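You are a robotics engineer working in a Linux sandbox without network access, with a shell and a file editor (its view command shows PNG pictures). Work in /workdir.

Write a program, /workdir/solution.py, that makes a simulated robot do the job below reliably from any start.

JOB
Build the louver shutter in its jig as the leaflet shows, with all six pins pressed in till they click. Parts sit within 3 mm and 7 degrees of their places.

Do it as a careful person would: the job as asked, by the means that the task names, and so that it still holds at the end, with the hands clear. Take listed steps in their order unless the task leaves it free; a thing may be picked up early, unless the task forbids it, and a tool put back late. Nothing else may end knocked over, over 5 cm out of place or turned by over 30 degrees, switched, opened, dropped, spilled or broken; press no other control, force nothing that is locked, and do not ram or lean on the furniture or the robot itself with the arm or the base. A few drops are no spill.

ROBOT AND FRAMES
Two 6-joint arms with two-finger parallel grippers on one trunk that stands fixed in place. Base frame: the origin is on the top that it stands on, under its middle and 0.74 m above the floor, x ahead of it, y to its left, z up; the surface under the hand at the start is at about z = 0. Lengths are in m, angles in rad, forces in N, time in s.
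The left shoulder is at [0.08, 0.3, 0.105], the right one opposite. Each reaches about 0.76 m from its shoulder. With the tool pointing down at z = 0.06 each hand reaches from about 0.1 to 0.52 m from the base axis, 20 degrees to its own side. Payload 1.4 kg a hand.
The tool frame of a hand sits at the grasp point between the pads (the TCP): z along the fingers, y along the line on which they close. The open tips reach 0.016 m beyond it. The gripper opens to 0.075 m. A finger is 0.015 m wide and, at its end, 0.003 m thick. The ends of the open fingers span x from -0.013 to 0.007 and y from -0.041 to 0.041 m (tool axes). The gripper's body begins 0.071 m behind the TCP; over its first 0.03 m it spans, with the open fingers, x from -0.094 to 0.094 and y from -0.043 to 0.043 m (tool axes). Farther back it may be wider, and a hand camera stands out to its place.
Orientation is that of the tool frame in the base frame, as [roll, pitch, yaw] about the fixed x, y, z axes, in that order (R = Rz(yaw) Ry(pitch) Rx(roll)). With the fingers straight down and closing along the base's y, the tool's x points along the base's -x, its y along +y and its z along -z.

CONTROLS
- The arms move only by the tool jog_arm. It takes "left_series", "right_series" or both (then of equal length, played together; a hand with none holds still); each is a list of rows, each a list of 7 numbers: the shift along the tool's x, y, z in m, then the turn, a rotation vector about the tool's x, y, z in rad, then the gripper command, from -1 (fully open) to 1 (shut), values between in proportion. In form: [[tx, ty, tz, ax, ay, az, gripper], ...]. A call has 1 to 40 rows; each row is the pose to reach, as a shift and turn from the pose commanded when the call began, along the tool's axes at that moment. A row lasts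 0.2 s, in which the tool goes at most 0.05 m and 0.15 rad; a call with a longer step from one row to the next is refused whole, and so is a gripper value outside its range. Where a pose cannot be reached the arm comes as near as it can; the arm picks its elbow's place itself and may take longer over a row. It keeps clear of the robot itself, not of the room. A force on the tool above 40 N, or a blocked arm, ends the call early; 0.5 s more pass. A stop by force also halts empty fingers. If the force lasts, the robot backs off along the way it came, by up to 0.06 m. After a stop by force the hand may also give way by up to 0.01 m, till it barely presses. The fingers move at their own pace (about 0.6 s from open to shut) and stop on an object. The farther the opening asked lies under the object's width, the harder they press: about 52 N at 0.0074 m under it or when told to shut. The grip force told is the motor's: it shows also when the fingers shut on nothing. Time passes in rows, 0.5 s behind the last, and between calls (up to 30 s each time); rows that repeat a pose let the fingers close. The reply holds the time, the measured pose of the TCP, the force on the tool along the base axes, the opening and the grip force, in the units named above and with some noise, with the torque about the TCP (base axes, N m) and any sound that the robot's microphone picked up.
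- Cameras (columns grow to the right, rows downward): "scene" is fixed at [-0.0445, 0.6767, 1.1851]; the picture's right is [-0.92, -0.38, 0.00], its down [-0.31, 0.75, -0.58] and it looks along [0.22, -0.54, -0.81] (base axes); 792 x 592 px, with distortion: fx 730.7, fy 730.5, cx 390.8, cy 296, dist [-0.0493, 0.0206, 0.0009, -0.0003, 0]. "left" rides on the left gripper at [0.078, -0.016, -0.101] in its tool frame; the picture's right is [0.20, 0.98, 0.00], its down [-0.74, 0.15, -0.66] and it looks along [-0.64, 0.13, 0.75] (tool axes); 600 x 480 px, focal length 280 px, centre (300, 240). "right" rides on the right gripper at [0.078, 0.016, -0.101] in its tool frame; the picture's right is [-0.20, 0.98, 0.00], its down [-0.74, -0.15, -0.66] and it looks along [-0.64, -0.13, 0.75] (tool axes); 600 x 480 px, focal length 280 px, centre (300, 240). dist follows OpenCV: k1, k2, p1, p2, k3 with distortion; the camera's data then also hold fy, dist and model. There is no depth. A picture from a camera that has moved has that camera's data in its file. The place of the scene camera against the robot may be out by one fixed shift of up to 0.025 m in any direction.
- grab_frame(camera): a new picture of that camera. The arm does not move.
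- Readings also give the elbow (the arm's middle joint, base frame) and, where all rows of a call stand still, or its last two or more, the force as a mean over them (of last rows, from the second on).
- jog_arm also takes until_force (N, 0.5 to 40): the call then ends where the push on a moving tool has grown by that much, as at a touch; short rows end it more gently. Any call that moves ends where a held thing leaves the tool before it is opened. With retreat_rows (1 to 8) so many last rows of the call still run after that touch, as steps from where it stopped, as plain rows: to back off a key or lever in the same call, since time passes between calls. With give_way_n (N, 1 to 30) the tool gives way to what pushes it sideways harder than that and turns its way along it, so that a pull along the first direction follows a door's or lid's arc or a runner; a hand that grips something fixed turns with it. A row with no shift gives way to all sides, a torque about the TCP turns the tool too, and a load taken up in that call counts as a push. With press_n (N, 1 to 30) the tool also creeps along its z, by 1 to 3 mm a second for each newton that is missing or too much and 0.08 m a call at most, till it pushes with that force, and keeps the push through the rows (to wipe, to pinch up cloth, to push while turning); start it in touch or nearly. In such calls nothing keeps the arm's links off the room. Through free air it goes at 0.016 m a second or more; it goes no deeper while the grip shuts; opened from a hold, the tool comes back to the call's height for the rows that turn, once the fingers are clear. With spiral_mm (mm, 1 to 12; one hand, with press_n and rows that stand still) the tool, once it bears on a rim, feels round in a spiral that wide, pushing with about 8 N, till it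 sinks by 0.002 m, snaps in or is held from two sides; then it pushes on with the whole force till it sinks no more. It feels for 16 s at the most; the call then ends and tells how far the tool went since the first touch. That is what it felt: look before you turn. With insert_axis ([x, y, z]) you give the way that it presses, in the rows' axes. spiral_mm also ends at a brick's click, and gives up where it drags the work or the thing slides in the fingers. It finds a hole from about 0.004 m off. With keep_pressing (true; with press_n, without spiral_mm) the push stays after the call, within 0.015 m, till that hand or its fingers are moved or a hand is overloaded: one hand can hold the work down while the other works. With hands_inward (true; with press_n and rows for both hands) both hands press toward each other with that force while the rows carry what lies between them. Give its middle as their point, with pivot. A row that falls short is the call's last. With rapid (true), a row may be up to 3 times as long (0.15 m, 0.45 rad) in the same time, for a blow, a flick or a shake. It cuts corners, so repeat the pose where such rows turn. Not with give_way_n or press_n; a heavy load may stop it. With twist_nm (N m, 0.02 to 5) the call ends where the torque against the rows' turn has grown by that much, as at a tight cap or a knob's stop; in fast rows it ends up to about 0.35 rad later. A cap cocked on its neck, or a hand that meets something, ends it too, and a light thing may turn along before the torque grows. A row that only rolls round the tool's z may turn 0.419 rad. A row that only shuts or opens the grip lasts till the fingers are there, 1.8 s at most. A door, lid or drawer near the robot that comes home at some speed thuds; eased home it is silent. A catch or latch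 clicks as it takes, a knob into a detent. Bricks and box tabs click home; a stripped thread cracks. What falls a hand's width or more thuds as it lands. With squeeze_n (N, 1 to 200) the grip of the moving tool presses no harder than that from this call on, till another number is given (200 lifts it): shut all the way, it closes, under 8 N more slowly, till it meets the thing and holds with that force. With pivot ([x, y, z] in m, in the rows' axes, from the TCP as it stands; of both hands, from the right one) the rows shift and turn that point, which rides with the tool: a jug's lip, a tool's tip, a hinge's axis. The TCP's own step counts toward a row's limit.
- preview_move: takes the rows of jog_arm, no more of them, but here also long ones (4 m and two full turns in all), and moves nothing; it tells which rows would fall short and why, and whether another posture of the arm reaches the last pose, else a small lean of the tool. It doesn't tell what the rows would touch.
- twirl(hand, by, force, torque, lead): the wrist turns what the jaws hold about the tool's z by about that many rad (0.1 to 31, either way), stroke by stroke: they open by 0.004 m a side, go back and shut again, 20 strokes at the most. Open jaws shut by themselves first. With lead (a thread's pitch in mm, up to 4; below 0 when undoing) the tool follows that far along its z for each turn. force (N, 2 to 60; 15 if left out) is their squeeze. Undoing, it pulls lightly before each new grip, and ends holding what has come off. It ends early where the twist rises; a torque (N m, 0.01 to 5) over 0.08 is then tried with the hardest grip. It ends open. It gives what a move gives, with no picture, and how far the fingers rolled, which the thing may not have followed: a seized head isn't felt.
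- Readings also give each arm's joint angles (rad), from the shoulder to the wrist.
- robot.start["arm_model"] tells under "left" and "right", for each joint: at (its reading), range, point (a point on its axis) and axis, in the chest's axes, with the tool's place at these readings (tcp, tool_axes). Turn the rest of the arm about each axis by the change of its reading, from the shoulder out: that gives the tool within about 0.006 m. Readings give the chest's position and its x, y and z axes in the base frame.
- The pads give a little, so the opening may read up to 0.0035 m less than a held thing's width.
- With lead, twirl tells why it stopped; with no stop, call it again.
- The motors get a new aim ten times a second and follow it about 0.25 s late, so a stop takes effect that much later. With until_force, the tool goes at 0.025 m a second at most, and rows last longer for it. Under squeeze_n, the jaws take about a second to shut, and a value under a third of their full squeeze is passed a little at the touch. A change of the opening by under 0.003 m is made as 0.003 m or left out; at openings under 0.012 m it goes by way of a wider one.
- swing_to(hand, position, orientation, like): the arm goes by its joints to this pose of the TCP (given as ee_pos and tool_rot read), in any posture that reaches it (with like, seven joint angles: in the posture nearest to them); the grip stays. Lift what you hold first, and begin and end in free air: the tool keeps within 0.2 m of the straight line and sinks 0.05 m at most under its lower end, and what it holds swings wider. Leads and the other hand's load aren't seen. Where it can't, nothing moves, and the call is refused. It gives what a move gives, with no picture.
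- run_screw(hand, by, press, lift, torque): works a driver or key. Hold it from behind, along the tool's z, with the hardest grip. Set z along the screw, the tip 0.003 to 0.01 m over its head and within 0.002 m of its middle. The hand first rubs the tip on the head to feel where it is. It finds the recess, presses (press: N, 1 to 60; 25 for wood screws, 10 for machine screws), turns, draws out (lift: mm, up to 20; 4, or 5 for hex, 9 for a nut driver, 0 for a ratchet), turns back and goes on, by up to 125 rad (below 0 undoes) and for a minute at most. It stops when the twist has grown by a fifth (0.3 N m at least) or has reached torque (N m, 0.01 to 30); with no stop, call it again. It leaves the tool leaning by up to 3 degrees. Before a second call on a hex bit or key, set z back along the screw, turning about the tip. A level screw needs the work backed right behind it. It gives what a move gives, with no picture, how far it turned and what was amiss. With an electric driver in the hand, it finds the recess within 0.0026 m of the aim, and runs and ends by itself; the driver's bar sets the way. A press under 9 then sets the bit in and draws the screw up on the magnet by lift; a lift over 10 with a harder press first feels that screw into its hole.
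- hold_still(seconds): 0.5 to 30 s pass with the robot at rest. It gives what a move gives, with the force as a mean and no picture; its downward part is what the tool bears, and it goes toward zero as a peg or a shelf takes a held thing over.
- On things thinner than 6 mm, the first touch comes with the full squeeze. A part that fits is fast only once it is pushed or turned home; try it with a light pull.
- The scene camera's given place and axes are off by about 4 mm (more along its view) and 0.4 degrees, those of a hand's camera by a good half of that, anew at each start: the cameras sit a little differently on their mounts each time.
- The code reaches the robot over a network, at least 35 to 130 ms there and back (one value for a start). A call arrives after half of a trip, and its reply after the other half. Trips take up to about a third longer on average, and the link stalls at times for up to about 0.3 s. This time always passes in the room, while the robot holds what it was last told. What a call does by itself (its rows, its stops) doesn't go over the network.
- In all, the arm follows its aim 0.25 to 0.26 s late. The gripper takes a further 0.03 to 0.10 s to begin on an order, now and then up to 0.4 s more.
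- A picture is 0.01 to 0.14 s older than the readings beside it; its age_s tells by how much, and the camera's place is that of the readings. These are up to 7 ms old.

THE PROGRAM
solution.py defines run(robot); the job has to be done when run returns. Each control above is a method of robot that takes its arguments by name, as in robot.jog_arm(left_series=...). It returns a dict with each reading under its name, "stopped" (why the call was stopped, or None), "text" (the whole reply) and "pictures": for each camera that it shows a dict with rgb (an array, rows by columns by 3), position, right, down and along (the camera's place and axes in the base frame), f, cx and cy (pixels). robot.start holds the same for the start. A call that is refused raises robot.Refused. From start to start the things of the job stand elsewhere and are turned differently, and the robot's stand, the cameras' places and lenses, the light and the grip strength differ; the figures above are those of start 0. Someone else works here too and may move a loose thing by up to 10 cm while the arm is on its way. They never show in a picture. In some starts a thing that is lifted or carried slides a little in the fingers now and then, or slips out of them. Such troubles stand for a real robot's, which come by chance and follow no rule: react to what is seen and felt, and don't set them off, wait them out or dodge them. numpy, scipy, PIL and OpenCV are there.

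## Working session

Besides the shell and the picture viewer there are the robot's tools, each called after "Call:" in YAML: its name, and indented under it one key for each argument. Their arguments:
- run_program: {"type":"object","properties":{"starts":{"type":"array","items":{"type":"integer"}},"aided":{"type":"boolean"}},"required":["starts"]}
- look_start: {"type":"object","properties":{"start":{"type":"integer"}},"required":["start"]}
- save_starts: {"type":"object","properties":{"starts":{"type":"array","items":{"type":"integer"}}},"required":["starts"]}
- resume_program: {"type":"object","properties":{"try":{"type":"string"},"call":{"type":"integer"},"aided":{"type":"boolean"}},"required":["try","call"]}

Start 0 reads:
t: 0.0
left_ee_pos: [0.3992, 0.2965, 0.1193]
left_tool_rot: [-3.133, 0.005, -3.135]
left_wrist_force: [-0.8, -0.3, 0.1]
left_wrist_torque: [0.0, 0.02, 0.02]
left_opening: 0.075
left_grasp_force: 0.0
left_joint angles: [0.005, 0.429, 0.0, 1.323, 1.382, 1.562, 0.01]
left_elbow: [0.19, 0.2991, 0.345]
right_ee_pos: [0.2181, -0.5076, 0.1307]
right_tool_rot: [3.14, -0.01, 3.134]
right_wrist_force: [0.6, -0.4, 0.4]
right_wrist_torque: [0.01, 0.01, 0.0]
right_opening: 0.075
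right_grasp_force: 0.2
right_joint angles: [-0.796, 0.075, 0.0, 1.726, 1.347, 1.578, -0.789]
right_elbow: [0.0881, -0.3281, 0.368]
chest position: [0.0001, 0.0, 0.105]
chest axes: [[1.0, 0.0, 0.0], [0.0, 1.0, 0.0], [0.0, 0.0, 1.0]]
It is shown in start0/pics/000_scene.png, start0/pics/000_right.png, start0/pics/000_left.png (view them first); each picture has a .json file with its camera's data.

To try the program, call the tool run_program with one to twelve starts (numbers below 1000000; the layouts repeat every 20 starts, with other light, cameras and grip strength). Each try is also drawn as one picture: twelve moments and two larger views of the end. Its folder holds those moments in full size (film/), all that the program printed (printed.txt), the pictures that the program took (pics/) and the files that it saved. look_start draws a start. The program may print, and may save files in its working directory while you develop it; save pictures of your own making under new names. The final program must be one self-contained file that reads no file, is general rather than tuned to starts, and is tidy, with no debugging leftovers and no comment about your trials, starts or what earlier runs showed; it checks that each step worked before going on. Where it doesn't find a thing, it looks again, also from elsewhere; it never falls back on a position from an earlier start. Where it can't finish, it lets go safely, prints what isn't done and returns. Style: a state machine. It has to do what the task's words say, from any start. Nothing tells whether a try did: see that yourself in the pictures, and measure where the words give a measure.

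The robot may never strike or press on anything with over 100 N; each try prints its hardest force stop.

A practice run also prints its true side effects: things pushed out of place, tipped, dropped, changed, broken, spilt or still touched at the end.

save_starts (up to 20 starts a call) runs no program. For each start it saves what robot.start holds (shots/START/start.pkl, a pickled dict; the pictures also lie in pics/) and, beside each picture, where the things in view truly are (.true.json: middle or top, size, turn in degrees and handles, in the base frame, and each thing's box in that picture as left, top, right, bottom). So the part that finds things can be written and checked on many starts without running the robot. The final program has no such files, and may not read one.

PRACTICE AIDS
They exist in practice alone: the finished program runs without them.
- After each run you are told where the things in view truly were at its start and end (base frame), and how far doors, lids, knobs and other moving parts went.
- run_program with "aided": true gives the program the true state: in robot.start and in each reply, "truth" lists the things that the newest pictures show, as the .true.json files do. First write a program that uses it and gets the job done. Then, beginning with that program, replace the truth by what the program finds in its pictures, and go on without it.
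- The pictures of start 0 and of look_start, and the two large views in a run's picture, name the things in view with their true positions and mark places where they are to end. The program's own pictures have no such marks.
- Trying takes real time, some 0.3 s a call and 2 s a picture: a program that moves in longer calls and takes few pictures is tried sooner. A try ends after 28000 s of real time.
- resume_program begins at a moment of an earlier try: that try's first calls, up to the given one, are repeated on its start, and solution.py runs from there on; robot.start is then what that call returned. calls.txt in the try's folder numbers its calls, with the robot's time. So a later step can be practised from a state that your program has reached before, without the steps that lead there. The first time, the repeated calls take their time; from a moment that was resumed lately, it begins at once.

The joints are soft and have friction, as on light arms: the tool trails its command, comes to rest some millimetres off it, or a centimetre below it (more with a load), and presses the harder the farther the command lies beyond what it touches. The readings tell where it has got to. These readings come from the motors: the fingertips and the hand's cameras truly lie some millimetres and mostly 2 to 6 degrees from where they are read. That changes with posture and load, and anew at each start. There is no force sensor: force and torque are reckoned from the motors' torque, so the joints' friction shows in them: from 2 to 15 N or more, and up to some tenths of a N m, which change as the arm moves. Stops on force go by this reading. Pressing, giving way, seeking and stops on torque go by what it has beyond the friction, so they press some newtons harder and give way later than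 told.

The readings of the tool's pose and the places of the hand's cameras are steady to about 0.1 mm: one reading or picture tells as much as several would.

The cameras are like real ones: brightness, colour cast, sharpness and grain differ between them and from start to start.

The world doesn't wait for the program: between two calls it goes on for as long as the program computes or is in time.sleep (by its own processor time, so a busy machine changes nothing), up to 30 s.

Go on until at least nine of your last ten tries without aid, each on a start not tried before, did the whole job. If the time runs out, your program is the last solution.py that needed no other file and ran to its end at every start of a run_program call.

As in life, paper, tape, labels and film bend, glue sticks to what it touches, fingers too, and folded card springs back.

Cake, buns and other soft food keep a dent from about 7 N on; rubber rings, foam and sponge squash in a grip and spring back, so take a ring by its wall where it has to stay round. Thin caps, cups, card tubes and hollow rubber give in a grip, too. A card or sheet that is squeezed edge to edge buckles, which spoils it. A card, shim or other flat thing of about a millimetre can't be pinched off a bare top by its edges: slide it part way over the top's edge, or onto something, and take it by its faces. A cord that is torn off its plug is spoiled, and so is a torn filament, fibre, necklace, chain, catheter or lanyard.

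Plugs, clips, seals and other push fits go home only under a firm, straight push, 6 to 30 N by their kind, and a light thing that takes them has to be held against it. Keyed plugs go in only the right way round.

```bash
cd /workdir; ls -laR . | head -50; cat start0/pics/*.json; nproc; free -g; python3 -V; python3 -c "import cv2, scipy, numpy; print(cv2.__version__, scipy.__version__, numpy.__version__)"
```

```text
.:
total 16
drwxr-xr-x  4 agent agent 4096 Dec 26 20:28 .
drwxr-xr-x 22 root  root  4096 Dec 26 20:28 ..
drwxr-xr-x  2 agent agent 4096 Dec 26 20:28 pics
drwxr-xr-x  3 agent agent 4096 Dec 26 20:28 start0

./pics:
total 8
drwxr-xr-x 2 agent agent 4096 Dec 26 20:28 .
drwxr-xr-x 4 agent agent 4096 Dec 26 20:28 ..

./start0:
total 12
drwxr-xr-x 3 agent agent 4096 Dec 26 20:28 .
drwxr-xr-x 4 agent agent 4096 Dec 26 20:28 ..
drwxr-xr-x 2 agent agent 4096 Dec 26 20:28 pics

./start0/pics:
total 1484
drwxr-xr-x 2 agent agent   4096 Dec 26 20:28 .
drwxr-xr-x 3 agent agent   4096 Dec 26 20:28 ..
-rw-r--r-- 1 agent agent    197 Jan  1  1970 000_left.json
-rw-r--r-- 1 agent agent 375064 Jan  1  1970 000_left.png
-rw-r--r-- 1 agent agent    197 Jan  1  1970 000_right.json
-rw-r--r-- 1 agent agent 404266 Jan  1  1970 000_right.png
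-rw-r--r-- 1 agent agent    276 Jan  1  1970 000_scene.json
-rw-r--r-- 1 agent agent 716178 Jan  1  1970 000_scene.png
{"position": [0.3202, 0.2807, 0.2203], "right": [-0.2083, 0.978, -0.0093], "down": [0.7333, 0.1625, 0.6603], "along": [0.6473, 0.1307, -0.751], "f": 279.8, "cx": 300.0, "cy": 240.0, "age_s": 0.052}{"position": [0.141, -0.4909, 0.2315], "right": [0.211, 0.9775, 0.0009], "down": [0.7432, -0.161, 0.6494], "along": [0.6349, -0.1364, -0.7604], "f": 279.8, "cx": 300.0, "cy": 240.0, "age_s": 0.049}{"position": [-0.0445, 0.6767, 1.1851], "right": [-0.9237, -0.3831, 0.0], "down": [-0.3111, 0.75, -0.5837], "along": [0.2236, -0.5391, -0.812], "f": 730.7, "cx": 390.8, "cy": 296.0, "fy": 730.5, "dist": [-0.0493, 0.0206, 0.0009, -0.0003, 0], "model": "radial", "age_s": 0.042}2
               total        used        free      shared  buff/cache   available
Mem:               3           0           3           0           0           3
Swap:              0           0           0
Python 3.13.15
4.12.0 1.16.1 2.3.5
```

View /workdir/start0/pics/000_scene.png

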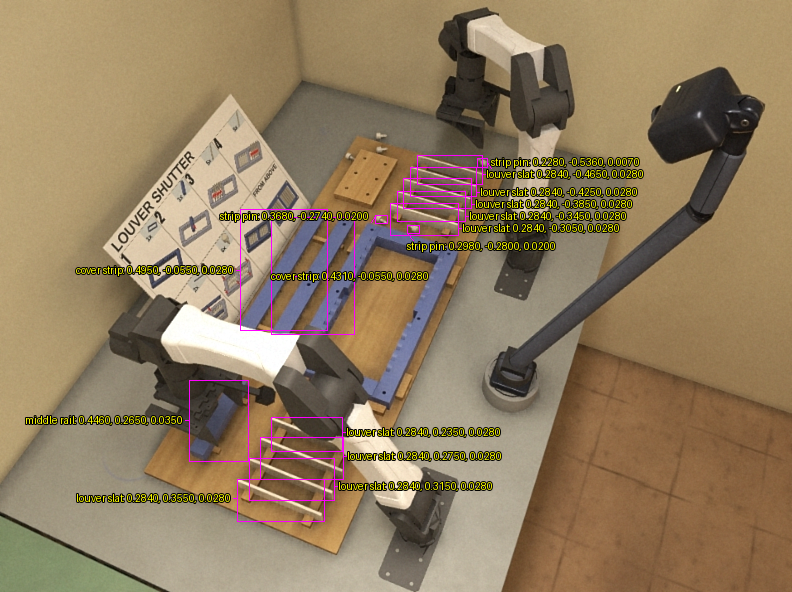

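View /workdir/start0/pics/000_right.png

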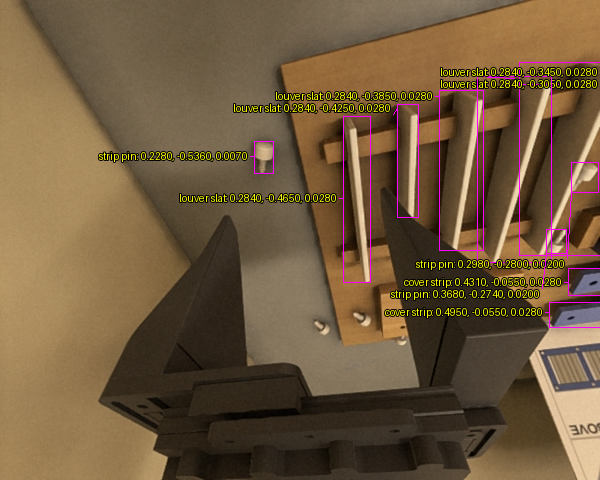

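View /workdir/start0/pics/000_left.png

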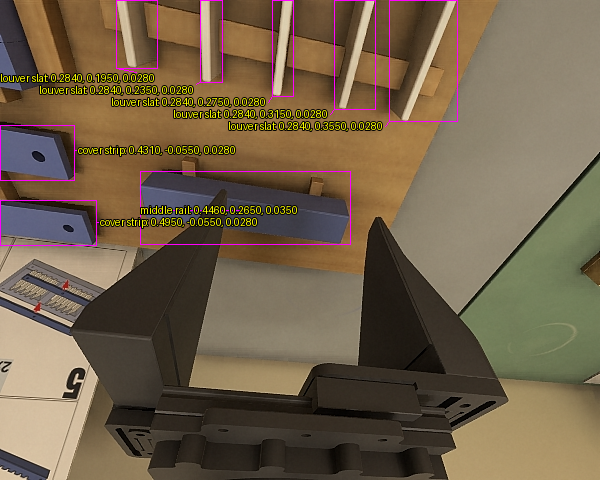

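Call:
save_starts:
  starts: [0,1,2,3,4,5,6,7,8,9,10,11,12,13,14,15,16,17,18,19]

```text
shots/0: start.pkl, pics/000_scene.true.json, pics/000_right.true.json, pics/000_left.true.json
shots/1: start.pkl, pics/000_scene.true.json, pics/000_right.true.json, pics/000_left.true.json
shots/2: start.pkl, pics/000_scene.true.json, pics/000_right.true.json, pics/000_left.true.json
shots/3: start.pkl, pics/000_scene.true.json, pics/000_right.true.json, pics/000_left.true.json
shots/4: start.pkl, pics/000_scene.true.json, pics/000_right.true.json, pics/000_left.true.json
shots/5: start.pkl, pics/000_scene.true.json, pics/000_right.true.json, pics/000_left.true.json
shots/6: start.pkl, pics/000_scene.true.json, pics/000_right.true.json, pics/000_left.true.json
shots/7: start.pkl, pics/000_scene.true.json, pics/000_right.true.json, pics/000_left.true.json
shots/8: start.pkl, pics/000_scene.true.json, pics/000_right.true.json, pics/000_left.true.json
shots/9: start.pkl, pics/000_scene.true.json, pics/000_right.true.json, pics/000_left.true.json
shots/10: start.pkl, pics/000_scene.true.json, pics/000_right.true.json, pics/000_left.true.json
shots/11: start.pkl, pics/000_scene.true.json, pics/000_right.true.json, pics/000_left.true.json
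shots/12: start.pkl, pics/000_scene.true.json, pics/000_right.true.json, pics/000_left.true.json
shots/13: start.pkl, pics/000_scene.true.json, pics/000_right.true.json, pics/000_left.true.json
shots/14: start.pkl, pics/000_scene.true.json, pics/000_right.true.json, pics/000_left.true.json
shots/15: start.pkl, pics/000_scene.true.json, pics/000_right.true.json, pics/000_left.true.json
shots/16: start.pkl, pics/000_scene.true.json, pics/000_right.true.json, pics/000_left.true.json
shots/17: start.pkl, pics/000_scene.true.json, pics/000_right.true.json, pics/000_left.true.json
shots/18: start.pkl, pics/000_scene.true.json, pics/000_right.true.json, pics/000_left.true.json
shots/19: start.pkl, pics/000_scene.true.json, pics/000_right.true.json, pics/000_left.true.json
```

Call:
look_start:
  start: 1

```text
t: 0.0
left_ee_pos: [0.3997, 0.2962, 0.1303]
left_tool_rot: [-3.133, 0.009, -3.133]
left_wrist_force: [-0.7, -0.5, 0.1]
left_wrist_torque: [-0.04, 0.01, 0.01]
left_opening: 0.0751
left_grasp_force: 0.1
left_joint angles: [0.005, 0.433, 0.0, 1.274, 1.426, 1.562, 0.014]
left_elbow: [0.1908, 0.299, 0.3451]
right_ee_pos: [0.3998, -0.297, 0.1307]
right_tool_rot: [3.137, 0.007, 3.135]
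right_wrist_force: [-0.3, 1.0, 0.0]
right_wrist_torque: [-0.01, -0.02, 0.0]
right_opening: 0.0751
right_grasp_force: 0.0
right_joint angles: [0.003, 0.435, 0.0, 1.269, 1.429, 1.566, 0.012]
right_elbow: [0.1909, -0.299, 0.3441]
chest position: [0.0001, -0.0, 0.1049]
chest axes: [[1.0, 0.0, 0.0], [0.0, 1.0, 0.0], [0.0, 0.0, 1.0]]
pictures: runs/002_start1/pics/000_scene.png, runs/002_start1/pics/000_right.png, runs/002_start1/pics/000_left.png
```

```bash
cd /workdir; ls shots/0 shots/0/pics; cat shots/0/pics/000_scene.true.json; echo; python3 -c "
import pickle
s=pickle.load(open('shots/0/start.pkl','rb'))
for k,v in s.items():
    if k=='pictures':
        for c,p in v.items(): print(c,{a:(b if a!='rgb' else b.shape) for a,b in p.items()})
    else: print(k,v)
"
```

```text
shots/0:
pics
start.pkl

shots/0/pics:
000_left.json
000_left.png
000_left.true.json
000_right.json
000_right.png
000_right.true.json
000_scene.json
000_scene.png
000_scene.true.json
{"time_s": 0.0, "things": [{"name": "louver slat", "centre": [0.284, 0.195, 0.028], "size": [0.005, 0.152, 0.031], "yaw": -90.0, "tilt": 0, "foot_top_z": [0.012, 0.043]}, {"name": "louver slat", "centre": [0.284, 0.235, 0.028], "size": [0.005, 0.152, 0.031], "yaw": -90.0, "tilt": 0, "foot_top_z": [0.012, 0.043], "box": [271, 417, 342, 451]}, {"name": "louver slat", "centre": [0.284, 0.275, 0.028], "size": [0.005, 0.152, 0.031], "yaw": -90.0, "tilt": 0, "foot_top_z": [0.012, 0.043], "box": [260, 437, 343, 479]}, {"name": "louver slat", "centre": [0.284, 0.315, 0.028], "size": [0.005, 0.152, 0.031], "yaw": -90.0, "tilt": 0, "foot_top_z": [0.012, 0.043], "box": [249, 458, 334, 500]}, {"name": "louver slat", "centre": [0.284, 0.355, 0.028], "size": [0.005, 0.152, 0.031], "yaw": -90.0, "tilt": 0, "foot_top_z": [0.012, 0.043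], "box": [237, 479, 324, 521]}, {"name": "louver slat", "centre": [0.284, -0.305, 0.028], "size": [0.005, 0.152, 0.031], "yaw": -90.0, "tilt": 0, "foot_top_z": [0.012, 0.043], "box": [390, 203, 458, 235]}, {"name": "louver slat", "centre": [0.284, -0.345, 0.028], "size": [0.005, 0.152, 0.031], "yaw": -90.0, "tilt": 0, "foot_top_z": [0.012, 0.043], "box": [397, 191, 465, 221]}, {"name": "louver slat", "centre": [0.284, -0.385, 0.028], "size": [0.005, 0.152, 0.031], "yaw": -90.0, "tilt": 0, "foot_top_z": [0.012, 0.043], "box": [403, 178, 471, 208]}, {"name": "louver slat", "centre": [0.284, -0.425, 0.028], "size": [0.005, 0.152, 0.031], "yaw": -90.0, "tilt": 0, "foot_top_z": [0.012, 0.043], "box": [410, 167, 476, 196]}, {"name": "louver slat", "centre": [0.284, -0.465, 0.028], "size": [0.005, 0.152, 0.031], "yaw": -90.0, "tilt": 0, "foot_top_z": [0.012, 0.043], "box": [417, 155, 482, 184]}, {"name": "middle rail", "centre": [0.446, 0.265, 0.035], "size": [0.028, 0.152, 0.026], "yaw": 0.0, "tilt": 0, "foot_top_z": [0.022, 0.048], "box": [189, 380, 248, 461]}, {"name": "cover strip", "centre": [0.431, -0.055, 0.028], "size": [0.37, 0.032, 0.007], "yaw": -90.0, "tilt": 0, "foot_top_z": [0.024, 0.031], "box": [271, 217, 354, 334]}, {"name": "cover strip", "centre": [0.495, -0.055, 0.028], "size": [0.37, 0.032, 0.007], "yaw": -90.0, "tilt": 0, "foot_top_z": [0.024, 0.031], "box": [240, 209, 327, 330]}, {"name": "strip pin", "centre": [0.298, -0.28, 0.02], "size": [0.015, 0.015, 0.026], "yaw": -4.0, "tilt": 90, "foot_top_z": [0.012, 0.027], "box": [407, 225, 419, 233]}, {"name": "strip pin", "centre": [0.368, -0.274, 0.02], "size": [0.015, 0.015, 0.026], "yaw": 157.0, "tilt": 90, "foot_top_z": [0.012, 0.027], "box": [375, 215, 387, 223]}, {"name": "strip pin", "centre": [0.228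, -0.536, 0.007], "size": [0.015, 0.015, 0.026], "yaw": -112.0, "tilt": 90, "foot_top_z": [-0.001, 0.016], "box": [477, 158, 487, 167]}]}
stopped None
text t: 0.0
left_ee_pos: [0.3992, 0.2965, 0.1193]
left_tool_rot: [-3.133, 0.005, -3.135]
left_wrist_force: [-0.8, -0.3, 0.1]
left_wrist_torque: [0.0, 0.02, 0.02]
left_opening: 0.075
left_grasp_force: 0.0
left_joint angles: [0.005, 0.429, 0.0, 1.323, 1.382, 1.562, 0.01]
left_elbow: [0.19, 0.2991, 0.345]
right_ee_pos: [0.2181, -0.5076, 0.1307]
right_tool_rot: [3.14, -0.01, 3.134]
right_wrist_force: [0.6, -0.4, 0.4]
right_wrist_torque: [0.01, 0.01, 0.0]
right_opening: 0.075
right_grasp_force: 0.2
right_joint angles: [-0.796, 0.075, 0.0, 1.726, 1.347, 1.578, -0.789]
right_elbow: [0.0881, -0.3281, 0.368]
chest position: [0.0001, 0.0, 0.105]
chest axes: [[1.0, 0.0, 0.0], [0.0, 1.0, 0.0], [0.0, 0.0, 1.0]]
t 0.0
left_ee_pos [0.3992, 0.2965, 0.1193]
left_tool_rot [-3.133, 0.005, -3.135]
left_wrist_force [-0.8, -0.3, 0.1]
left_wrist_torque [0.0, 0.02, 0.02]
left_opening 0.075
left_grasp_force 0.0
left_joint angles [0.005, 0.429, 0.0, 1.323, 1.382, 1.562, 0.01]
left_elbow [0.19, 0.2991, 0.345]
right_ee_pos [0.2181, -0.5076, 0.1307]
right_tool_rot [3.14, -0.01, 3.134]
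right_wrist_force [0.6, -0.4, 0.4]
right_wrist_torque [0.01, 0.01, 0.0]
right_opening 0.075
right_grasp_force 0.2
right_joint angles [-0.796, 0.075, 0.0, 1.726, 1.347, 1.578, -0.789]
right_elbow [0.0881, -0.3281, 0.368]
chest position [0.0001, 0.0, 0.105]
chest axes [[1.0, 0.0, 0.0], [0.0, 1.0, 0.0], [0.0, 0.0, 1.0]]
scene {'position': array([-0.0445,  0.6767,  1.1851]), 'right': array([-0.9237, -0.3831,  0.    ]), 'down': array([-0.3111,  0.75  , -0.5837]), 'along': array([ 0.2236, -0.5391, -0.812 ]), 'f': 730.7, 'cx': 390.8, 'cy': 296.0, 'fy': 730.5, 'dist': array([-0.0493,  0.0206,  0.0009, -0.0003,  0.    ]), 'model': 'radial', 'age_s': 0.042, 'rgb': (592, 792, 3)}
right {'position': array([ 0.141 , -0.4909,  0.2315]), 'right': array([2.110e-01, 9.775e-01, 9.000e-04]), 'down': array([ 0.7432, -0.161 ,  0.6494]), 'along': array([ 0.6349, -0.1364, -0.7604]), 'f': 279.8, 'cx': 300.0, 'cy': 240.0, 'age_s': 0.049, 'rgb': (480, 600, 3)}
left {'position': array([0.3202, 0.2807, 0.2203]), 'right': array([-0.2083,  0.978 , -0.0093]), 'down': array([0.7333, 0.1625, 0.6603]), 'along': array([ 0.6473,  0.1307, -0.751 ]), 'f': 279.8, 'cx': 300.0, 'cy': 240.0, 'age_s': 0.052, 'rgb': (480, 600, 3)}
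arm_model {'left': {'at': [0.00454, 0.429, 0.0, 1.32383, 1.38282, 1.56155, 0.01117], 'range': [[-2.58309, 3.01942], [-1.53589, 2.05949], [0.0, 0.0], [0.03491, 3.05433], [-1.53589, 1.53589], [0.03491, 3.10669], [-2.05949, 2.05949]], 'point': [[0.06, 0.3, -0.0409], [0.08, 0.2999, 0.0], [0.08, 0.2999, 0.0], [0.1898, 0.2994, 0.2401], [0.4416, 0.2983, 0.2548], [0.4816, 0.2981, 0.181], [0.4423, 0.298, 0.1455]], 'axis': [[0.0, 0.0, -1.0], [0.0045, 1.0, 0.0], [0.0, 0.0, 0.0], [0.0045, 1.0, 0.0], [0.0045, 1.0, 0.0], [1.0, -0.0045, 0.006], [-0.006, 0.0092, 0.9999]], 'slides': [False, False, False, False, False, False, False], 'tcp': [0.3991, 0.2965, 0.0142], 'tool_axes': [[-1.0, -0.0067, -0.0059], [-0.0067, 0.9999, -0.0092], [0.006, -0.0092, -0.9999]]}, 'right': {'at': [-0.79552, 0.07522, 0.0, 1.72683, 1.34792, 1.57725, -0.78802], 'range': [[-2.58309, 3.01942], [-1.53589, 2.05949], [0.0, 0.0], [0.03491, 3.05433], [-1.53589, 1.53589], [0.03491, 3.10669], [-2.05949, 2.05949]], 'point': [[0.06, -0.3, -0.0409], [0.074, -0.3143, 0.0], [0.074, -0.3143, 0.0], [0.0879, -0.3284, 0.2633], [0.2644, -0.5086, 0.2655], [0.2916, -0.5364, 0.1912], [0.2636, -0.5081, 0.1562]], 'axis': [[0.0, 0.0, 1.0], [0.7143, 0.6999, 0.0], [0.0, 0.0, 0.0], [0.7143, 0.6999, 0.0], [0.7143, 0.6999, 0.0], [-0.6998, 0.7143, 0.0085], [-0.0105, 0.0016, -0.9999]], 'slides': [False, False, False, False, False, False, False], 'tcp': [0.2182, -0.5076, 0.0257], 'tool_axes': [[-0.9999, 0.0075, 0.0105], [0.0075, 1.0, 0.0015], [-0.0105, 0.0016, -0.9999]]}}
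```

View /workdir/runs/002_start1/pics/000_scene.png

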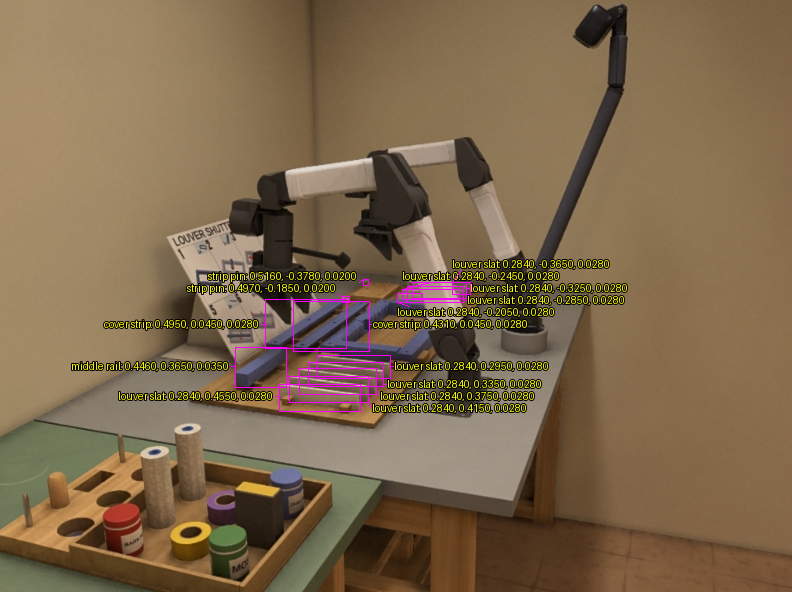

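```bash
cd /workdir; mkdir -p tmp; cat > tmp/mont.py <<'E'
import pickle, numpy as np, cv2, json
for g in range(0,20,6):
    ims=[]
    for i in range(g,min(g+6,20)):
        s=pickle.load(open(f'shots/{i}/start.pkl','rb'))
        im=s['pictures']['scene']['rgb'][:,:,::-1].copy()
        im=cv2.resize(im,(660,494))
        cv2.putText(im,str(i),(10,30),0,1,(0,0,255),2)
        ims.append(im)
    while len(ims)<6: ims.append(np.zeros_like(ims[0]))
    cv2.imwrite(f'tmp/mont{g}.png',np.vstack([np.hstack(ims[:3]),np.hstack(ims[3:])]))
for i in range(20):
    s=pickle.load(open(f'shots/{i}/start.pkl','rb'))
    p=s['pictures']['scene']
    print(i,p['rgb'].shape,p['position'],p['f'],s['left_ee_pos'],s['right_ee_pos'],s['chest position'], s['pictures']['left']['f'], s['pictures']['left']['rgb'].shape, s['pictures']['left'].get('dist'))
    seen={}
    for c in ('scene','left','right'):
        for t in json.load(open(f'shots/{i}/pics/000_{c}.true.json'))['things']:
            seen[(t['name'],tuple(t['centre']))]=t
    for (n,c),t in sorted(seen.items()):
        if n!='louver slat': print('    ',n,c,t['yaw'],t['tilt'],t['size'])
    print('    slats',sorted([(c[0],c[1],t['yaw']) for (n,c),t in seen.items() if n=='louver slat']), [t['size'] for (n,c),t in seen.items() if n=='louver slat'][:1])
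E
python3 tmp/mont.py
```

```text
0 (592, 792, 3) [-0.0445  0.6767  1.1851] 730.7 [0.3992, 0.2965, 0.1193] [0.2181, -0.5076, 0.1307] [0.0001, 0.0, 0.105] 279.8 (480, 600, 3) None
     cover strip (0.431, -0.055, 0.028) -90.0 0 [0.37, 0.032, 0.007]
     cover strip (0.495, -0.055, 0.028) -90.0 0 [0.37, 0.032, 0.007]
     middle rail (0.446, 0.265, 0.035) 0.0 0 [0.028, 0.152, 0.026]
     strip pin (0.228, -0.536, 0.007) -112.0 90 [0.015, 0.015, 0.026]
     strip pin (0.298, -0.28, 0.02) -4.0 90 [0.015, 0.015, 0.026]
     strip pin (0.368, -0.274, 0.02) 157.0 90 [0.015, 0.015, 0.026]
    slats [(0.284, -0.465, -90.0), (0.284, -0.425, -90.0), (0.284, -0.385, -90.0), (0.284, -0.345, -90.0), (0.284, -0.305, -90.0), (0.284, 0.195, -90.0), (0.284, 0.235, -90.0), (0.284, 0.275, -90.0), (0.284, 0.315, -90.0), (0.284, 0.355, -90.0)] [[0.005, 0.152, 0.031]]
1 (592, 792, 3) [-0.2499  1.5713  0.5504] 751.1 [0.3997, 0.2962, 0.1303] [0.3998, -0.297, 0.1307] [0.0001, -0.0, 0.1049] 279.8 (480, 600, 3) None
     cover strip (0.431, 0.045, 0.028) -90.0 0 [0.37, 0.032, 0.007]
     cover strip (0.495, 0.045, 0.028) -90.0 0 [0.37, 0.032, 0.007]
     middle rail (0.446, 0.365, 0.035) 0.0 0 [0.028, 0.152, 0.026]
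     strip pin (0.319, -0.436, 0.007) -118.0 90 [0.015, 0.015, 0.026]
     strip pin (0.497, -0.185, 0.02) 172.0 90 [0.015, 0.015, 0.026]
     strip pin (0.516, -0.378, 0.02) -124.0 90 [0.015, 0.015, 0.026]
    slats [(0.284, -0.365, -90.0), (0.284, -0.325, -90.0), (0.284, -0.285, -90.0), (0.284, -0.245, -90.0), (0.284, -0.205, -90.0), (0.284, 0.295, -90.0), (0.284, 0.335, -90.0), (0.284, 0.375, -90.0), (0.284, 0.415, -90.0), (0.284, 0.455, -90.0)] [[0.005, 0.152, 0.031]]
2 (592, 792, 3) [-0.1281  0.2303  1.3991] 751.1 [0.3997, 0.2966, 0.1352] [0.3999, -0.2979, 0.1307] [0.0001, 0.0001, 0.1051] 279.8 (480, 600, 3) None
     cover strip (0.431, 0.045, 0.028) -90.0 0 [0.37, 0.032, 0.007]
     cover strip (0.495, 0.045, 0.028) -90.0 0 [0.37, 0.032, 0.007]
     middle rail (0.446, 0.365, 0.035) 0.0 0 [0.028, 0.152, 0.026]
     strip pin (0.293, -0.169, 0.019) 152.0 90 [0.015, 0.015, 0.026]
     strip pin (0.392, -0.279, 0.019) 155.0 90 [0.015, 0.015, 0.026]
     strip pin (0.471, -0.361, 0.019) -99.0 90 [0.015, 0.015, 0.026]
    slats [(0.284, -0.365, -90.0), (0.284, -0.325, -90.0), (0.284, -0.285, -90.0), (0.284, -0.245, -90.0), (0.284, -0.205, -90.0), (0.284, 0.295, -90.0), (0.284, 0.335, -90.0), (0.284, 0.375, -90.0), (0.284, 0.415, -90.0), (0.284, 0.455, -90.0)] [[0.005, 0.152, 0.031]]
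3 (592, 792, 3) [-0.2988  0.5924  1.1979] 751.1 [0.3997, 0.2961, 0.1303] [0.3996, -0.297, 0.1307] [0.0002, 0.0001, 0.105] 279.8 (480, 600, 3) None
     cover strip (0.431, 0.045, 0.028) -90.0 0 [0.37, 0.032, 0.007]
     cover strip (0.495, 0.045, 0.028) -90.0 0 [0.37, 0.032, 0.007]
     middle rail (0.446, 0.365, 0.035) 0.0 0 [0.028, 0.152, 0.026]
     strip pin (0.195, -0.165, 0.02) 167.0 90 [0.015, 0.015, 0.026]
     strip pin (0.509, -0.364, 0.02) -22.0 90 [0.015, 0.015, 0.026]
     strip pin (0.518, -0.392, 0.02) 148.0 90 [0.015, 0.015, 0.026]
    slats [(0.284, -0.365, -90.0), (0.284, -0.325, -90.0), (0.284, -0.285, -90.0), (0.284, -0.245, -90.0), (0.284, -0.205, -90.0), (0.284, 0.295, -90.0), (0.284, 0.335, -90.0), (0.284, 0.375, -90.0), (0.284, 0.415, -90.0), (0.284, 0.455, -90.0)] [[0.005, 0.152, 0.031]]
4 (592, 792, 3) [0.0059 0.4857 0.9546] 572.9 [0.3996, 0.2961, 0.1299] [0.3996, -0.2968, 0.1307] [0.0, 0.0001, 0.1051] 279.8 (480, 600, 3) None
     cover strip (0.431, 0.045, 0.028) -90.0 0 [0.37, 0.032, 0.007]
     cover strip (0.495, 0.045, 0.028) -90.0 0 [0.37, 0.032, 0.007]
     middle rail (0.446, 0.365, 0.035) 0.0 0 [0.028, 0.152, 0.026]
     strip pin (0.228, -0.395, 0.02) 99.0 90 [0.015, 0.015, 0.026]
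     strip pin (0.341, -0.424, 0.007) -58.0 90 [0.015, 0.015, 0.026]
     strip pin (0.448, -0.188, 0.019) 79.0 90 [0.015, 0.015, 0.026]
    slats [(0.284, -0.365, -90.0), (0.284, -0.325, -90.0), (0.284, -0.285, -90.0), (0.284, -0.245, -90.0), (0.284, -0.205, -90.0), (0.284, 0.295, -90.0), (0.284, 0.335, -90.0), (0.284, 0.375, -90.0), (0.284, 0.415, -90.0), (0.284, 0.455, -90.0)] [[0.005, 0.152, 0.031]]
5 (592, 792, 3) [-0.067   0.3476  1.3842] 742.3 [0.3995, 0.2959, 0.1303] [0.4, -0.2969, 0.1305] [-0.0001, -0.0, 0.105] 279.8 (480, 600, 3) None
     cover strip (0.431, 0.045, 0.028) -90.0 0 [0.37, 0.032, 0.007]
     cover strip (0.495, 0.045, 0.028) -90.0 0 [0.37, 0.032, 0.007]
     middle rail (0.446, 0.365, 0.035) 0.0 0 [0.028, 0.152, 0.026]
     strip pin (0.311, -0.423, 0.007) -93.0 90 [0.015, 0.015, 0.026]
     strip pin (0.388, -0.393, 0.02) 94.0 90 [0.015, 0.015, 0.026]
     strip pin (0.504, -0.26, 0.019) -88.0 90 [0.015, 0.015, 0.026]
    slats [(0.284, -0.365, -90.0), (0.284, -0.325, -90.0), (0.284, -0.285, -90.0), (0.284, -0.245, -90.0), (0.284, -0.205, -90.0), (0.284, 0.295, -90.0), (0.284, 0.335, -90.0), (0.284, 0.375, -90.0), (0.284, 0.415, -90.0), (0.284, 0.455, -90.0)] [[0.005, 0.152, 0.031]]
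6 (592, 792, 3) [0.0095 0.2611 1.0786] 549.7 [0.3994, 0.2967, 0.1357] [0.3999, -0.2968, 0.1306] [-0.0, 0.0, 0.1052] 279.8 (480, 600, 3) None
     cover strip (0.431, 0.095, 0.028) -90.0 0 [0.37, 0.032, 0.007]
     cover strip (0.495, 0.095, 0.028) -90.0 0 [0.37, 0.032, 0.007]
     middle rail (0.446, 0.415, 0.035) 0.0 0 [0.028, 0.152, 0.026]
     strip pin (0.358, -0.349, 0.019) 154.0 90 [0.015, 0.015, 0.026]
     strip pin (0.421, -0.395, 0.007) 153.0 90 [0.015, 0.015, 0.026]
     strip pin (0.511, -0.316, 0.019) 173.0 90 [0.015, 0.015, 0.026]
    slats [(0.284, -0.315, -90.0), (0.284, -0.275, -90.0), (0.284, -0.235, -90.0), (0.284, -0.195, -90.0), (0.284, -0.155, -90.0), (0.284, 0.345, -90.0), (0.284, 0.385, -90.0), (0.284, 0.425, -90.0), (0.284, 0.465, -90.0), (0.284, 0.505, -90.0)] [[0.005, 0.152, 0.031]]
7 (592, 792, 3) [-0.3047  0.6586  0.4103] 751.1 [0.3993, 0.2969, 0.1193] [0.3993, -0.2969, 0.1309] [-0.0001, -0.0001, 0.105] 279.8 (480, 600, 3) None
     cover strip (0.431, -0.005, 0.028) -90.0 0 [0.37, 0.032, 0.007]
     cover strip (0.495, -0.005, 0.028) -90.0 0 [0.37, 0.032, 0.007]
     middle rail (0.446, 0.315, 0.035) 0.0 0 [0.028, 0.152, 0.026]
     strip pin (0.395, -0.242, 0.02) -91.0 90 [0.015, 0.015, 0.026]
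     strip pin (0.45, -0.447, 0.02) 16.0 90 [0.015, 0.015, 0.026]
     strip pin (0.538, -0.323, 0.008) -118.0 90 [0.015, 0.015, 0.026]
    slats [(0.284, -0.415, -90.0), (0.284, -0.375, -90.0), (0.284, -0.335, -90.0), (0.284, -0.295, -90.0), (0.284, -0.255, -90.0), (0.284, 0.245, -90.0), (0.284, 0.285, -90.0), (0.284, 0.325, -90.0), (0.284, 0.365, -90.0), (0.284, 0.405, -90.0)] [[0.005, 0.152, 0.031]]
8 (592, 792, 3) [-0.0987  0.7271  1.1114] 751.1 [0.3993, 0.2964, 0.1299] [0.3993, -0.2964, 0.1305] [-0.0002, 0.0001, 0.1053] 279.8 (480, 600, 3) None
     cover strip (0.431, -0.055, 0.028) -90.0 0 [0.37, 0.032, 0.007]
     cover strip (0.495, -0.055, 0.028) -90.0 0 [0.37, 0.032, 0.007]
     middle rail (0.446, 0.265, 0.035) 0.0 0 [0.028, 0.152, 0.026]
     strip pin (0.401, -0.466, 0.02) -17.0 90 [0.015, 0.015, 0.026]
     strip pin (0.408, -0.519, 0.007) -93.0 90 [0.015, 0.015, 0.026]
     strip pin (0.436, -0.266, 0.02) 26.0 90 [0.015, 0.015, 0.026]
    slats [(0.284, -0.465, -90.0), (0.284, -0.425, -90.0), (0.284, -0.385, -90.0), (0.284, -0.345, -90.0), (0.284, -0.305, -90.0), (0.284, 0.195, -90.0), (0.284, 0.235, -90.0), (0.284, 0.275, -90.0), (0.284, 0.315, -90.0), (0.284, 0.355, -90.0)] [[0.005, 0.152, 0.031]]
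9 (592, 792, 3) [-0.0752  1.2122  0.5186] 751.1 [0.3996, 0.2963, 0.1304] [0.3996, -0.2972, 0.1307] [0.0001, -0.0, 0.105] 279.8 (480, 600, 3) None
     cover strip (0.431, 0.045, 0.028) -90.0 0 [0.37, 0.032, 0.007]
     cover strip (0.495, 0.045, 0.028) -90.0 0 [0.37, 0.032, 0.007]
     middle rail (0.446, 0.365, 0.035) 0.0 0 [0.028, 0.152, 0.026]
     strip pin (0.386, -0.23, 0.02) -64.0 90 [0.015, 0.015, 0.026]
     strip pin (0.442, -0.396, 0.02) 121.0 90 [0.015, 0.015, 0.026]
     strip pin (0.475, -0.184, 0.02) 101.0 90 [0.015, 0.015, 0.026]
    slats [(0.284, -0.365, -90.0), (0.284, -0.325, -90.0), (0.284, -0.285, -90.0), (0.284, -0.245, -90.0), (0.284, -0.205, -90.0), (0.284, 0.295, -90.0), (0.284, 0.335, -90.0), (0.284, 0.375, -90.0), (0.284, 0.415, -90.0), (0.284, 0.455, -90.0)] [[0.005, 0.152, 0.031]]
10 (592, 792, 3) [-0.5702  0.9501  0.3955] 751.1 [0.4, 0.2964, 0.1175] [0.3996, -0.2967, 0.1307] [-0.0001, 0.0001, 0.105] 279.8 (480, 600, 3) None
     cover strip (0.431, 0.045, 0.028) -90.0 0 [0.37, 0.032, 0.007]
     cover strip (0.495, 0.045, 0.028) -90.0 0 [0.37, 0.032, 0.007]
     middle rail (0.446, 0.365, 0.035) 0.0 0 [0.028, 0.152, 0.026]
     strip pin (0.285, -0.411, 0.007) 111.0 90 [0.015, 0.015, 0.026]
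     strip pin (0.389, -0.227, 0.02) -137.0 90 [0.015, 0.015, 0.026]
     strip pin (0.395, -0.369, 0.02) -166.0 90 [0.015, 0.015, 0.026]
    slats [(0.284, -0.365, -90.0), (0.284, -0.325, -90.0), (0.284, -0.285, -90.0), (0.284, -0.245, -90.0), (0.284, -0.205, -90.0), (0.284, 0.295, -90.0), (0.284, 0.335, -90.0), (0.284, 0.375, -90.0), (0.284, 0.415, -90.0), (0.284, 0.455, -90.0)] [[0.005, 0.152, 0.031]]
11 (592, 792, 3) [-0.0588  1.1838  0.5915] 751.1 [0.3994, 0.2963, 0.1298] [0.4001, -0.2971, 0.1307] [0.0, -0.0001, 0.1049] 279.8 (480, 600, 3) None
     cover strip (0.431, 0.045, 0.028) -90.0 0 [0.37, 0.032, 0.007]
     cover strip (0.495, 0.045, 0.028) -90.0 0 [0.37, 0.032, 0.007]
     middle rail (0.446, 0.365, 0.035) 0.0 0 [0.028, 0.152, 0.026]
     strip pin (0.404, -0.374, 0.019) -161.0 90 [0.015, 0.015, 0.026]
     strip pin (0.447, -0.189, 0.019) 79.0 90 [0.015, 0.015, 0.026]
     strip pin (0.509, -0.212, 0.02) -167.0 90 [0.015, 0.015, 0.026]
    slats [(0.284, -0.365, -90.0), (0.284, -0.325, -90.0), (0.284, -0.285, -90.0), (0.284, -0.245, -90.0), (0.284, -0.205, -90.0), (0.284, 0.295, -90.0), (0.284, 0.335, -90.0), (0.284, 0.375, -90.0), (0.284, 0.415, -90.0), (0.284, 0.455, -90.0)] [[0.005, 0.152, 0.031]]
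12 (592, 792, 3) [-0.2476  0.7025  1.07  ] 751.1 [0.3993, 0.2963, 0.1297] [0.4001, -0.2969, 0.131] [0.0002, -0.0001, 0.1051] 279.8 (480, 600, 3) None
     cover strip (0.431, -0.055, 0.028) -90.0 0 [0.37, 0.032, 0.007]
     cover strip (0.495, -0.055, 0.028) -90.0 0 [0.37, 0.032, 0.007]
     middle rail (0.446, 0.265, 0.035) 0.0 0 [0.028, 0.152, 0.026]
     strip pin (0.342, -0.502, 0.02) -153.0 90 [0.015, 0.015, 0.026]
     strip pin (0.443, -0.287, 0.02) 126.0 90 [0.015, 0.015, 0.026]
     strip pin (0.503, -0.301, 0.02) 78.0 90 [0.015, 0.015, 0.026]
    slats [(0.284, -0.465, -90.0), (0.284, -0.425, -90.0), (0.284, -0.385, -90.0), (0.284, -0.345, -90.0), (0.284, -0.305, -90.0), (0.284, 0.195, -90.0), (0.284, 0.235, -90.0), (0.284, 0.275, -90.0), (0.284, 0.315, -90.0), (0.284, 0.355, -90.0)] [[0.005, 0.152, 0.031]]
13 (592, 792, 3) [-0.1856  0.4695  0.9009] 642.2 [0.4, 0.2964, 0.1305] [0.3996, -0.2969, 0.1309] [0.0001, -0.0, 0.1049] 279.8 (480, 600, 3) None
     cover strip (0.431, 0.045, 0.028) -90.0 0 [0.37, 0.032, 0.007]
     cover strip (0.495, 0.045, 0.028) -90.0 0 [0.37, 0.032, 0.007]
     middle rail (0.446, 0.365, 0.035) 0.0 0 [0.028, 0.152, 0.026]
     strip pin (0.191, -0.17, 0.019) -171.0 90 [0.015, 0.015, 0.026]
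     strip pin (0.261, -0.398, 0.019) -167.0 90 [0.015, 0.015, 0.026]
     strip pin (0.394, -0.356, 0.02) -177.0 90 [0.015, 0.015, 0.026]
    slats [(0.284, -0.365, -90.0), (0.284, -0.325, -90.0), (0.284, -0.285, -90.0), (0.284, -0.245, -90.0), (0.284, -0.205, -90.0), (0.284, 0.295, -90.0), (0.284, 0.335, -90.0), (0.284, 0.375, -90.0), (0.284, 0.415, -90.0), (0.284, 0.455, -90.0)] [[0.005, 0.152, 0.031]]
14 (592, 792, 3) [-0.0681  0.0015  0.6186] 316.6 [0.399, 0.2963, 0.1235] [0.3991, -0.2969, 0.1306] [-0.0002, -0.0001, 0.105] 279.8 (480, 600, 3) None
     cover strip (0.431, 0.045, 0.028) -90.0 0 [0.37, 0.032, 0.007]
     cover strip (0.495, 0.045, 0.028) -90.0 0 [0.37, 0.032, 0.007]
     middle rail (0.446, 0.365, 0.035) 0.0 0 [0.028, 0.152, 0.026]
     strip pin (0.438, -0.374, 0.02) 105.0 90 [0.015, 0.015, 0.026]
     strip pin (0.504, -0.22, 0.02) 152.0 90 [0.015, 0.015, 0.026]
     strip pin (0.55, -0.389, 0.013) -20.0 141 [0.015, 0.015, 0.026]
    slats [(0.284, -0.365, -90.0), (0.284, -0.325, -90.0), (0.284, -0.285, -90.0), (0.284, -0.245, -90.0), (0.284, -0.205, -90.0), (0.284, 0.295, -90.0), (0.284, 0.335, -90.0), (0.284, 0.375, -90.0), (0.284, 0.415, -90.0), (0.284, 0.455, -90.0)] [[0.005, 0.152, 0.031]]
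15 (592, 792, 3) [-0.2588  0.6316  0.6452] 660.8 [0.3993, 0.2967, 0.1222] [0.3994, -0.2964, 0.1308] [-0.0002, -0.0, 0.105] 279.8 (480, 600, 3) None
     cover strip (0.431, 0.045, 0.028) -90.0 0 [0.37, 0.032, 0.007]
     cover strip (0.495, 0.045, 0.028) -90.0 0 [0.37, 0.032, 0.007]
     middle rail (0.446, 0.365, 0.035) 0.0 0 [0.028, 0.152, 0.026]
     strip pin (0.268, -0.171, 0.02) -172.0 90 [0.015, 0.015, 0.026]
     strip pin (0.357, -0.425, 0.007) -149.0 90 [0.015, 0.015, 0.026]
     strip pin (0.496, -0.197, 0.02) -57.0 90 [0.015, 0.015, 0.026]
    slats [(0.284, -0.365, -90.0), (0.284, -0.325, -90.0), (0.284, -0.285, -90.0), (0.284, -0.245, -90.0), (0.284, -0.205, -90.0), (0.284, 0.295, -90.0), (0.284, 0.335, -90.0), (0.284, 0.375, -90.0), (0.284, 0.415, -90.0), (0.284, 0.455, -90.0)] [[0.005, 0.152, 0.031]]
16 (592, 792, 3) [-0.3213  0.5575  1.1222] 751.1 [0.3994, 0.2969, 0.1355] [0.2235, -0.5039, 0.1306] [-0.0001, -0.0001, 0.1049] 279.8 (480, 600, 3) None
     cover strip (0.431, -0.055, 0.028) -90.0 0 [0.37, 0.032, 0.007]
     cover strip (0.495, -0.055, 0.028) -90.0 0 [0.37, 0.032, 0.007]
     middle rail (0.446, 0.265, 0.035) 0.0 0 [0.028, 0.152, 0.026]
     strip pin (0.347, -0.5, 0.02) 10.0 90 [0.015, 0.015, 0.026]
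     strip pin (0.445, -0.495, 0.02) 137.0 90 [0.015, 0.015, 0.026]
     strip pin (0.539, -0.382, 0.007) 24.0 90 [0.015, 0.015, 0.026]
    slats [(0.284, -0.465, -90.0), (0.284, -0.425, -90.0), (0.284, -0.385, -90.0), (0.284, -0.345, -90.0), (0.284, -0.305, -90.0), (0.284, 0.195, -90.0), (0.284, 0.235, -90.0), (0.284, 0.275, -90.0), (0.284, 0.315, -90.0), (0.284, 0.355, -90.0)] [[0.005, 0.152, 0.031]]
17 (592, 792, 3) [-0.2775  0.5624  1.146 ] 751.1 [0.3996, 0.2969, 0.13] [0.3996, -0.297, 0.1306] [-0.0, -0.0001, 0.1051] 279.8 (480, 600, 3) None
     cover strip (0.431, -0.055, 0.028) -90.0 0 [0.37, 0.032, 0.007]
     cover strip (0.495, -0.055, 0.028) -90.0 0 [0.37, 0.032, 0.007]
     middle rail (0.446, 0.265, 0.035) 0.0 0 [0.028, 0.152, 0.026]
     strip pin (0.463, -0.478, 0.02) -61.0 90 [0.015, 0.015, 0.026]
     strip pin (0.466, -0.262, 0.02) 159.0 90 [0.015, 0.015, 0.026]
     strip pin (0.522, -0.466, 0.02) 5.0 90 [0.015, 0.015, 0.026]
    slats [(0.284, -0.465, -90.0), (0.284, -0.425, -90.0), (0.284, -0.385, -90.0), (0.284, -0.345, -90.0), (0.284, -0.305, -90.0), (0.284, 0.195, -90.0), (0.284, 0.235, -90.0), (0.284, 0.275, -90.0), (0.284, 0.315, -90.0), (0.284, 0.355, -90.0)] [[0.005, 0.152, 0.031]]
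18 (592, 792, 3) [-0.0722  0.3651  1.3849] 743.9 [0.3991, 0.2962, 0.1185] [0.3997, -0.2971, 0.1306] [0.0, -0.0002, 0.1051] 279.8 (480, 600, 3) None
     cover strip (0.431, 0.045, 0.028) -90.0 0 [0.37, 0.032, 0.007]
     cover strip (0.495, 0.045, 0.028) -90.0 0 [0.37, 0.032, 0.007]
     middle rail (0.446, 0.365, 0.035) 0.0 0 [0.028, 0.152, 0.026]
     strip pin (0.506, -0.356, 0.02) 32.0 90 [0.015, 0.015, 0.026]
     strip pin (0.518, -0.296, 0.02) -74.0 90 [0.015, 0.015, 0.026]
     strip pin (0.541, -0.244, 0.013) -124.0 141 [0.015, 0.015, 0.026]
    slats [(0.284, -0.365, -90.0), (0.284, -0.325, -90.0), (0.284, -0.285, -90.0), (0.284, -0.245, -90.0), (0.284, -0.205, -90.0), (0.284, 0.295, -90.0), (0.284, 0.335, -90.0), (0.284, 0.375, -90.0), (0.284, 0.415, -90.0), (0.284, 0.455, -90.0)] [[0.005, 0.152, 0.031]]
19 (592, 792, 3) [-0.2945  0.6704  0.5199] 733.1 [0.4002, 0.2969, 0.1302] [0.3996, -0.2967, 0.1307] [0.0001, 0.0, 0.1049] 279.8 (480, 600, 3) None
     cover strip (0.431, 0.045, 0.028) -90.0 0 [0.37, 0.032, 0.007]
     cover strip (0.495, 0.045, 0.028) -90.0 0 [0.37, 0.032, 0.007]
     middle rail (0.446, 0.365, 0.035) 0.0 0 [0.028, 0.152, 0.026]
     strip pin (0.384, -0.237, 0.02) -113.0 90 [0.015, 0.015, 0.026]
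     strip pin (0.44, -0.424, 0.007) -179.0 90 [0.015, 0.015, 0.026]
     strip pin (0.505, -0.244, 0.02) 146.0 90 [0.015, 0.015, 0.026]
    slats [(0.284, -0.365, -90.0), (0.284, -0.325, -90.0), (0.284, -0.285, -90.0), (0.284, -0.245, -90.0), (0.284, -0.205, -90.0), (0.284, 0.295, -90.0), (0.284, 0.335, -90.0), (0.284, 0.375, -90.0), (0.284, 0.415, -90.0), (0.284, 0.455, -90.0)] [[0.005, 0.152, 0.031]]
```

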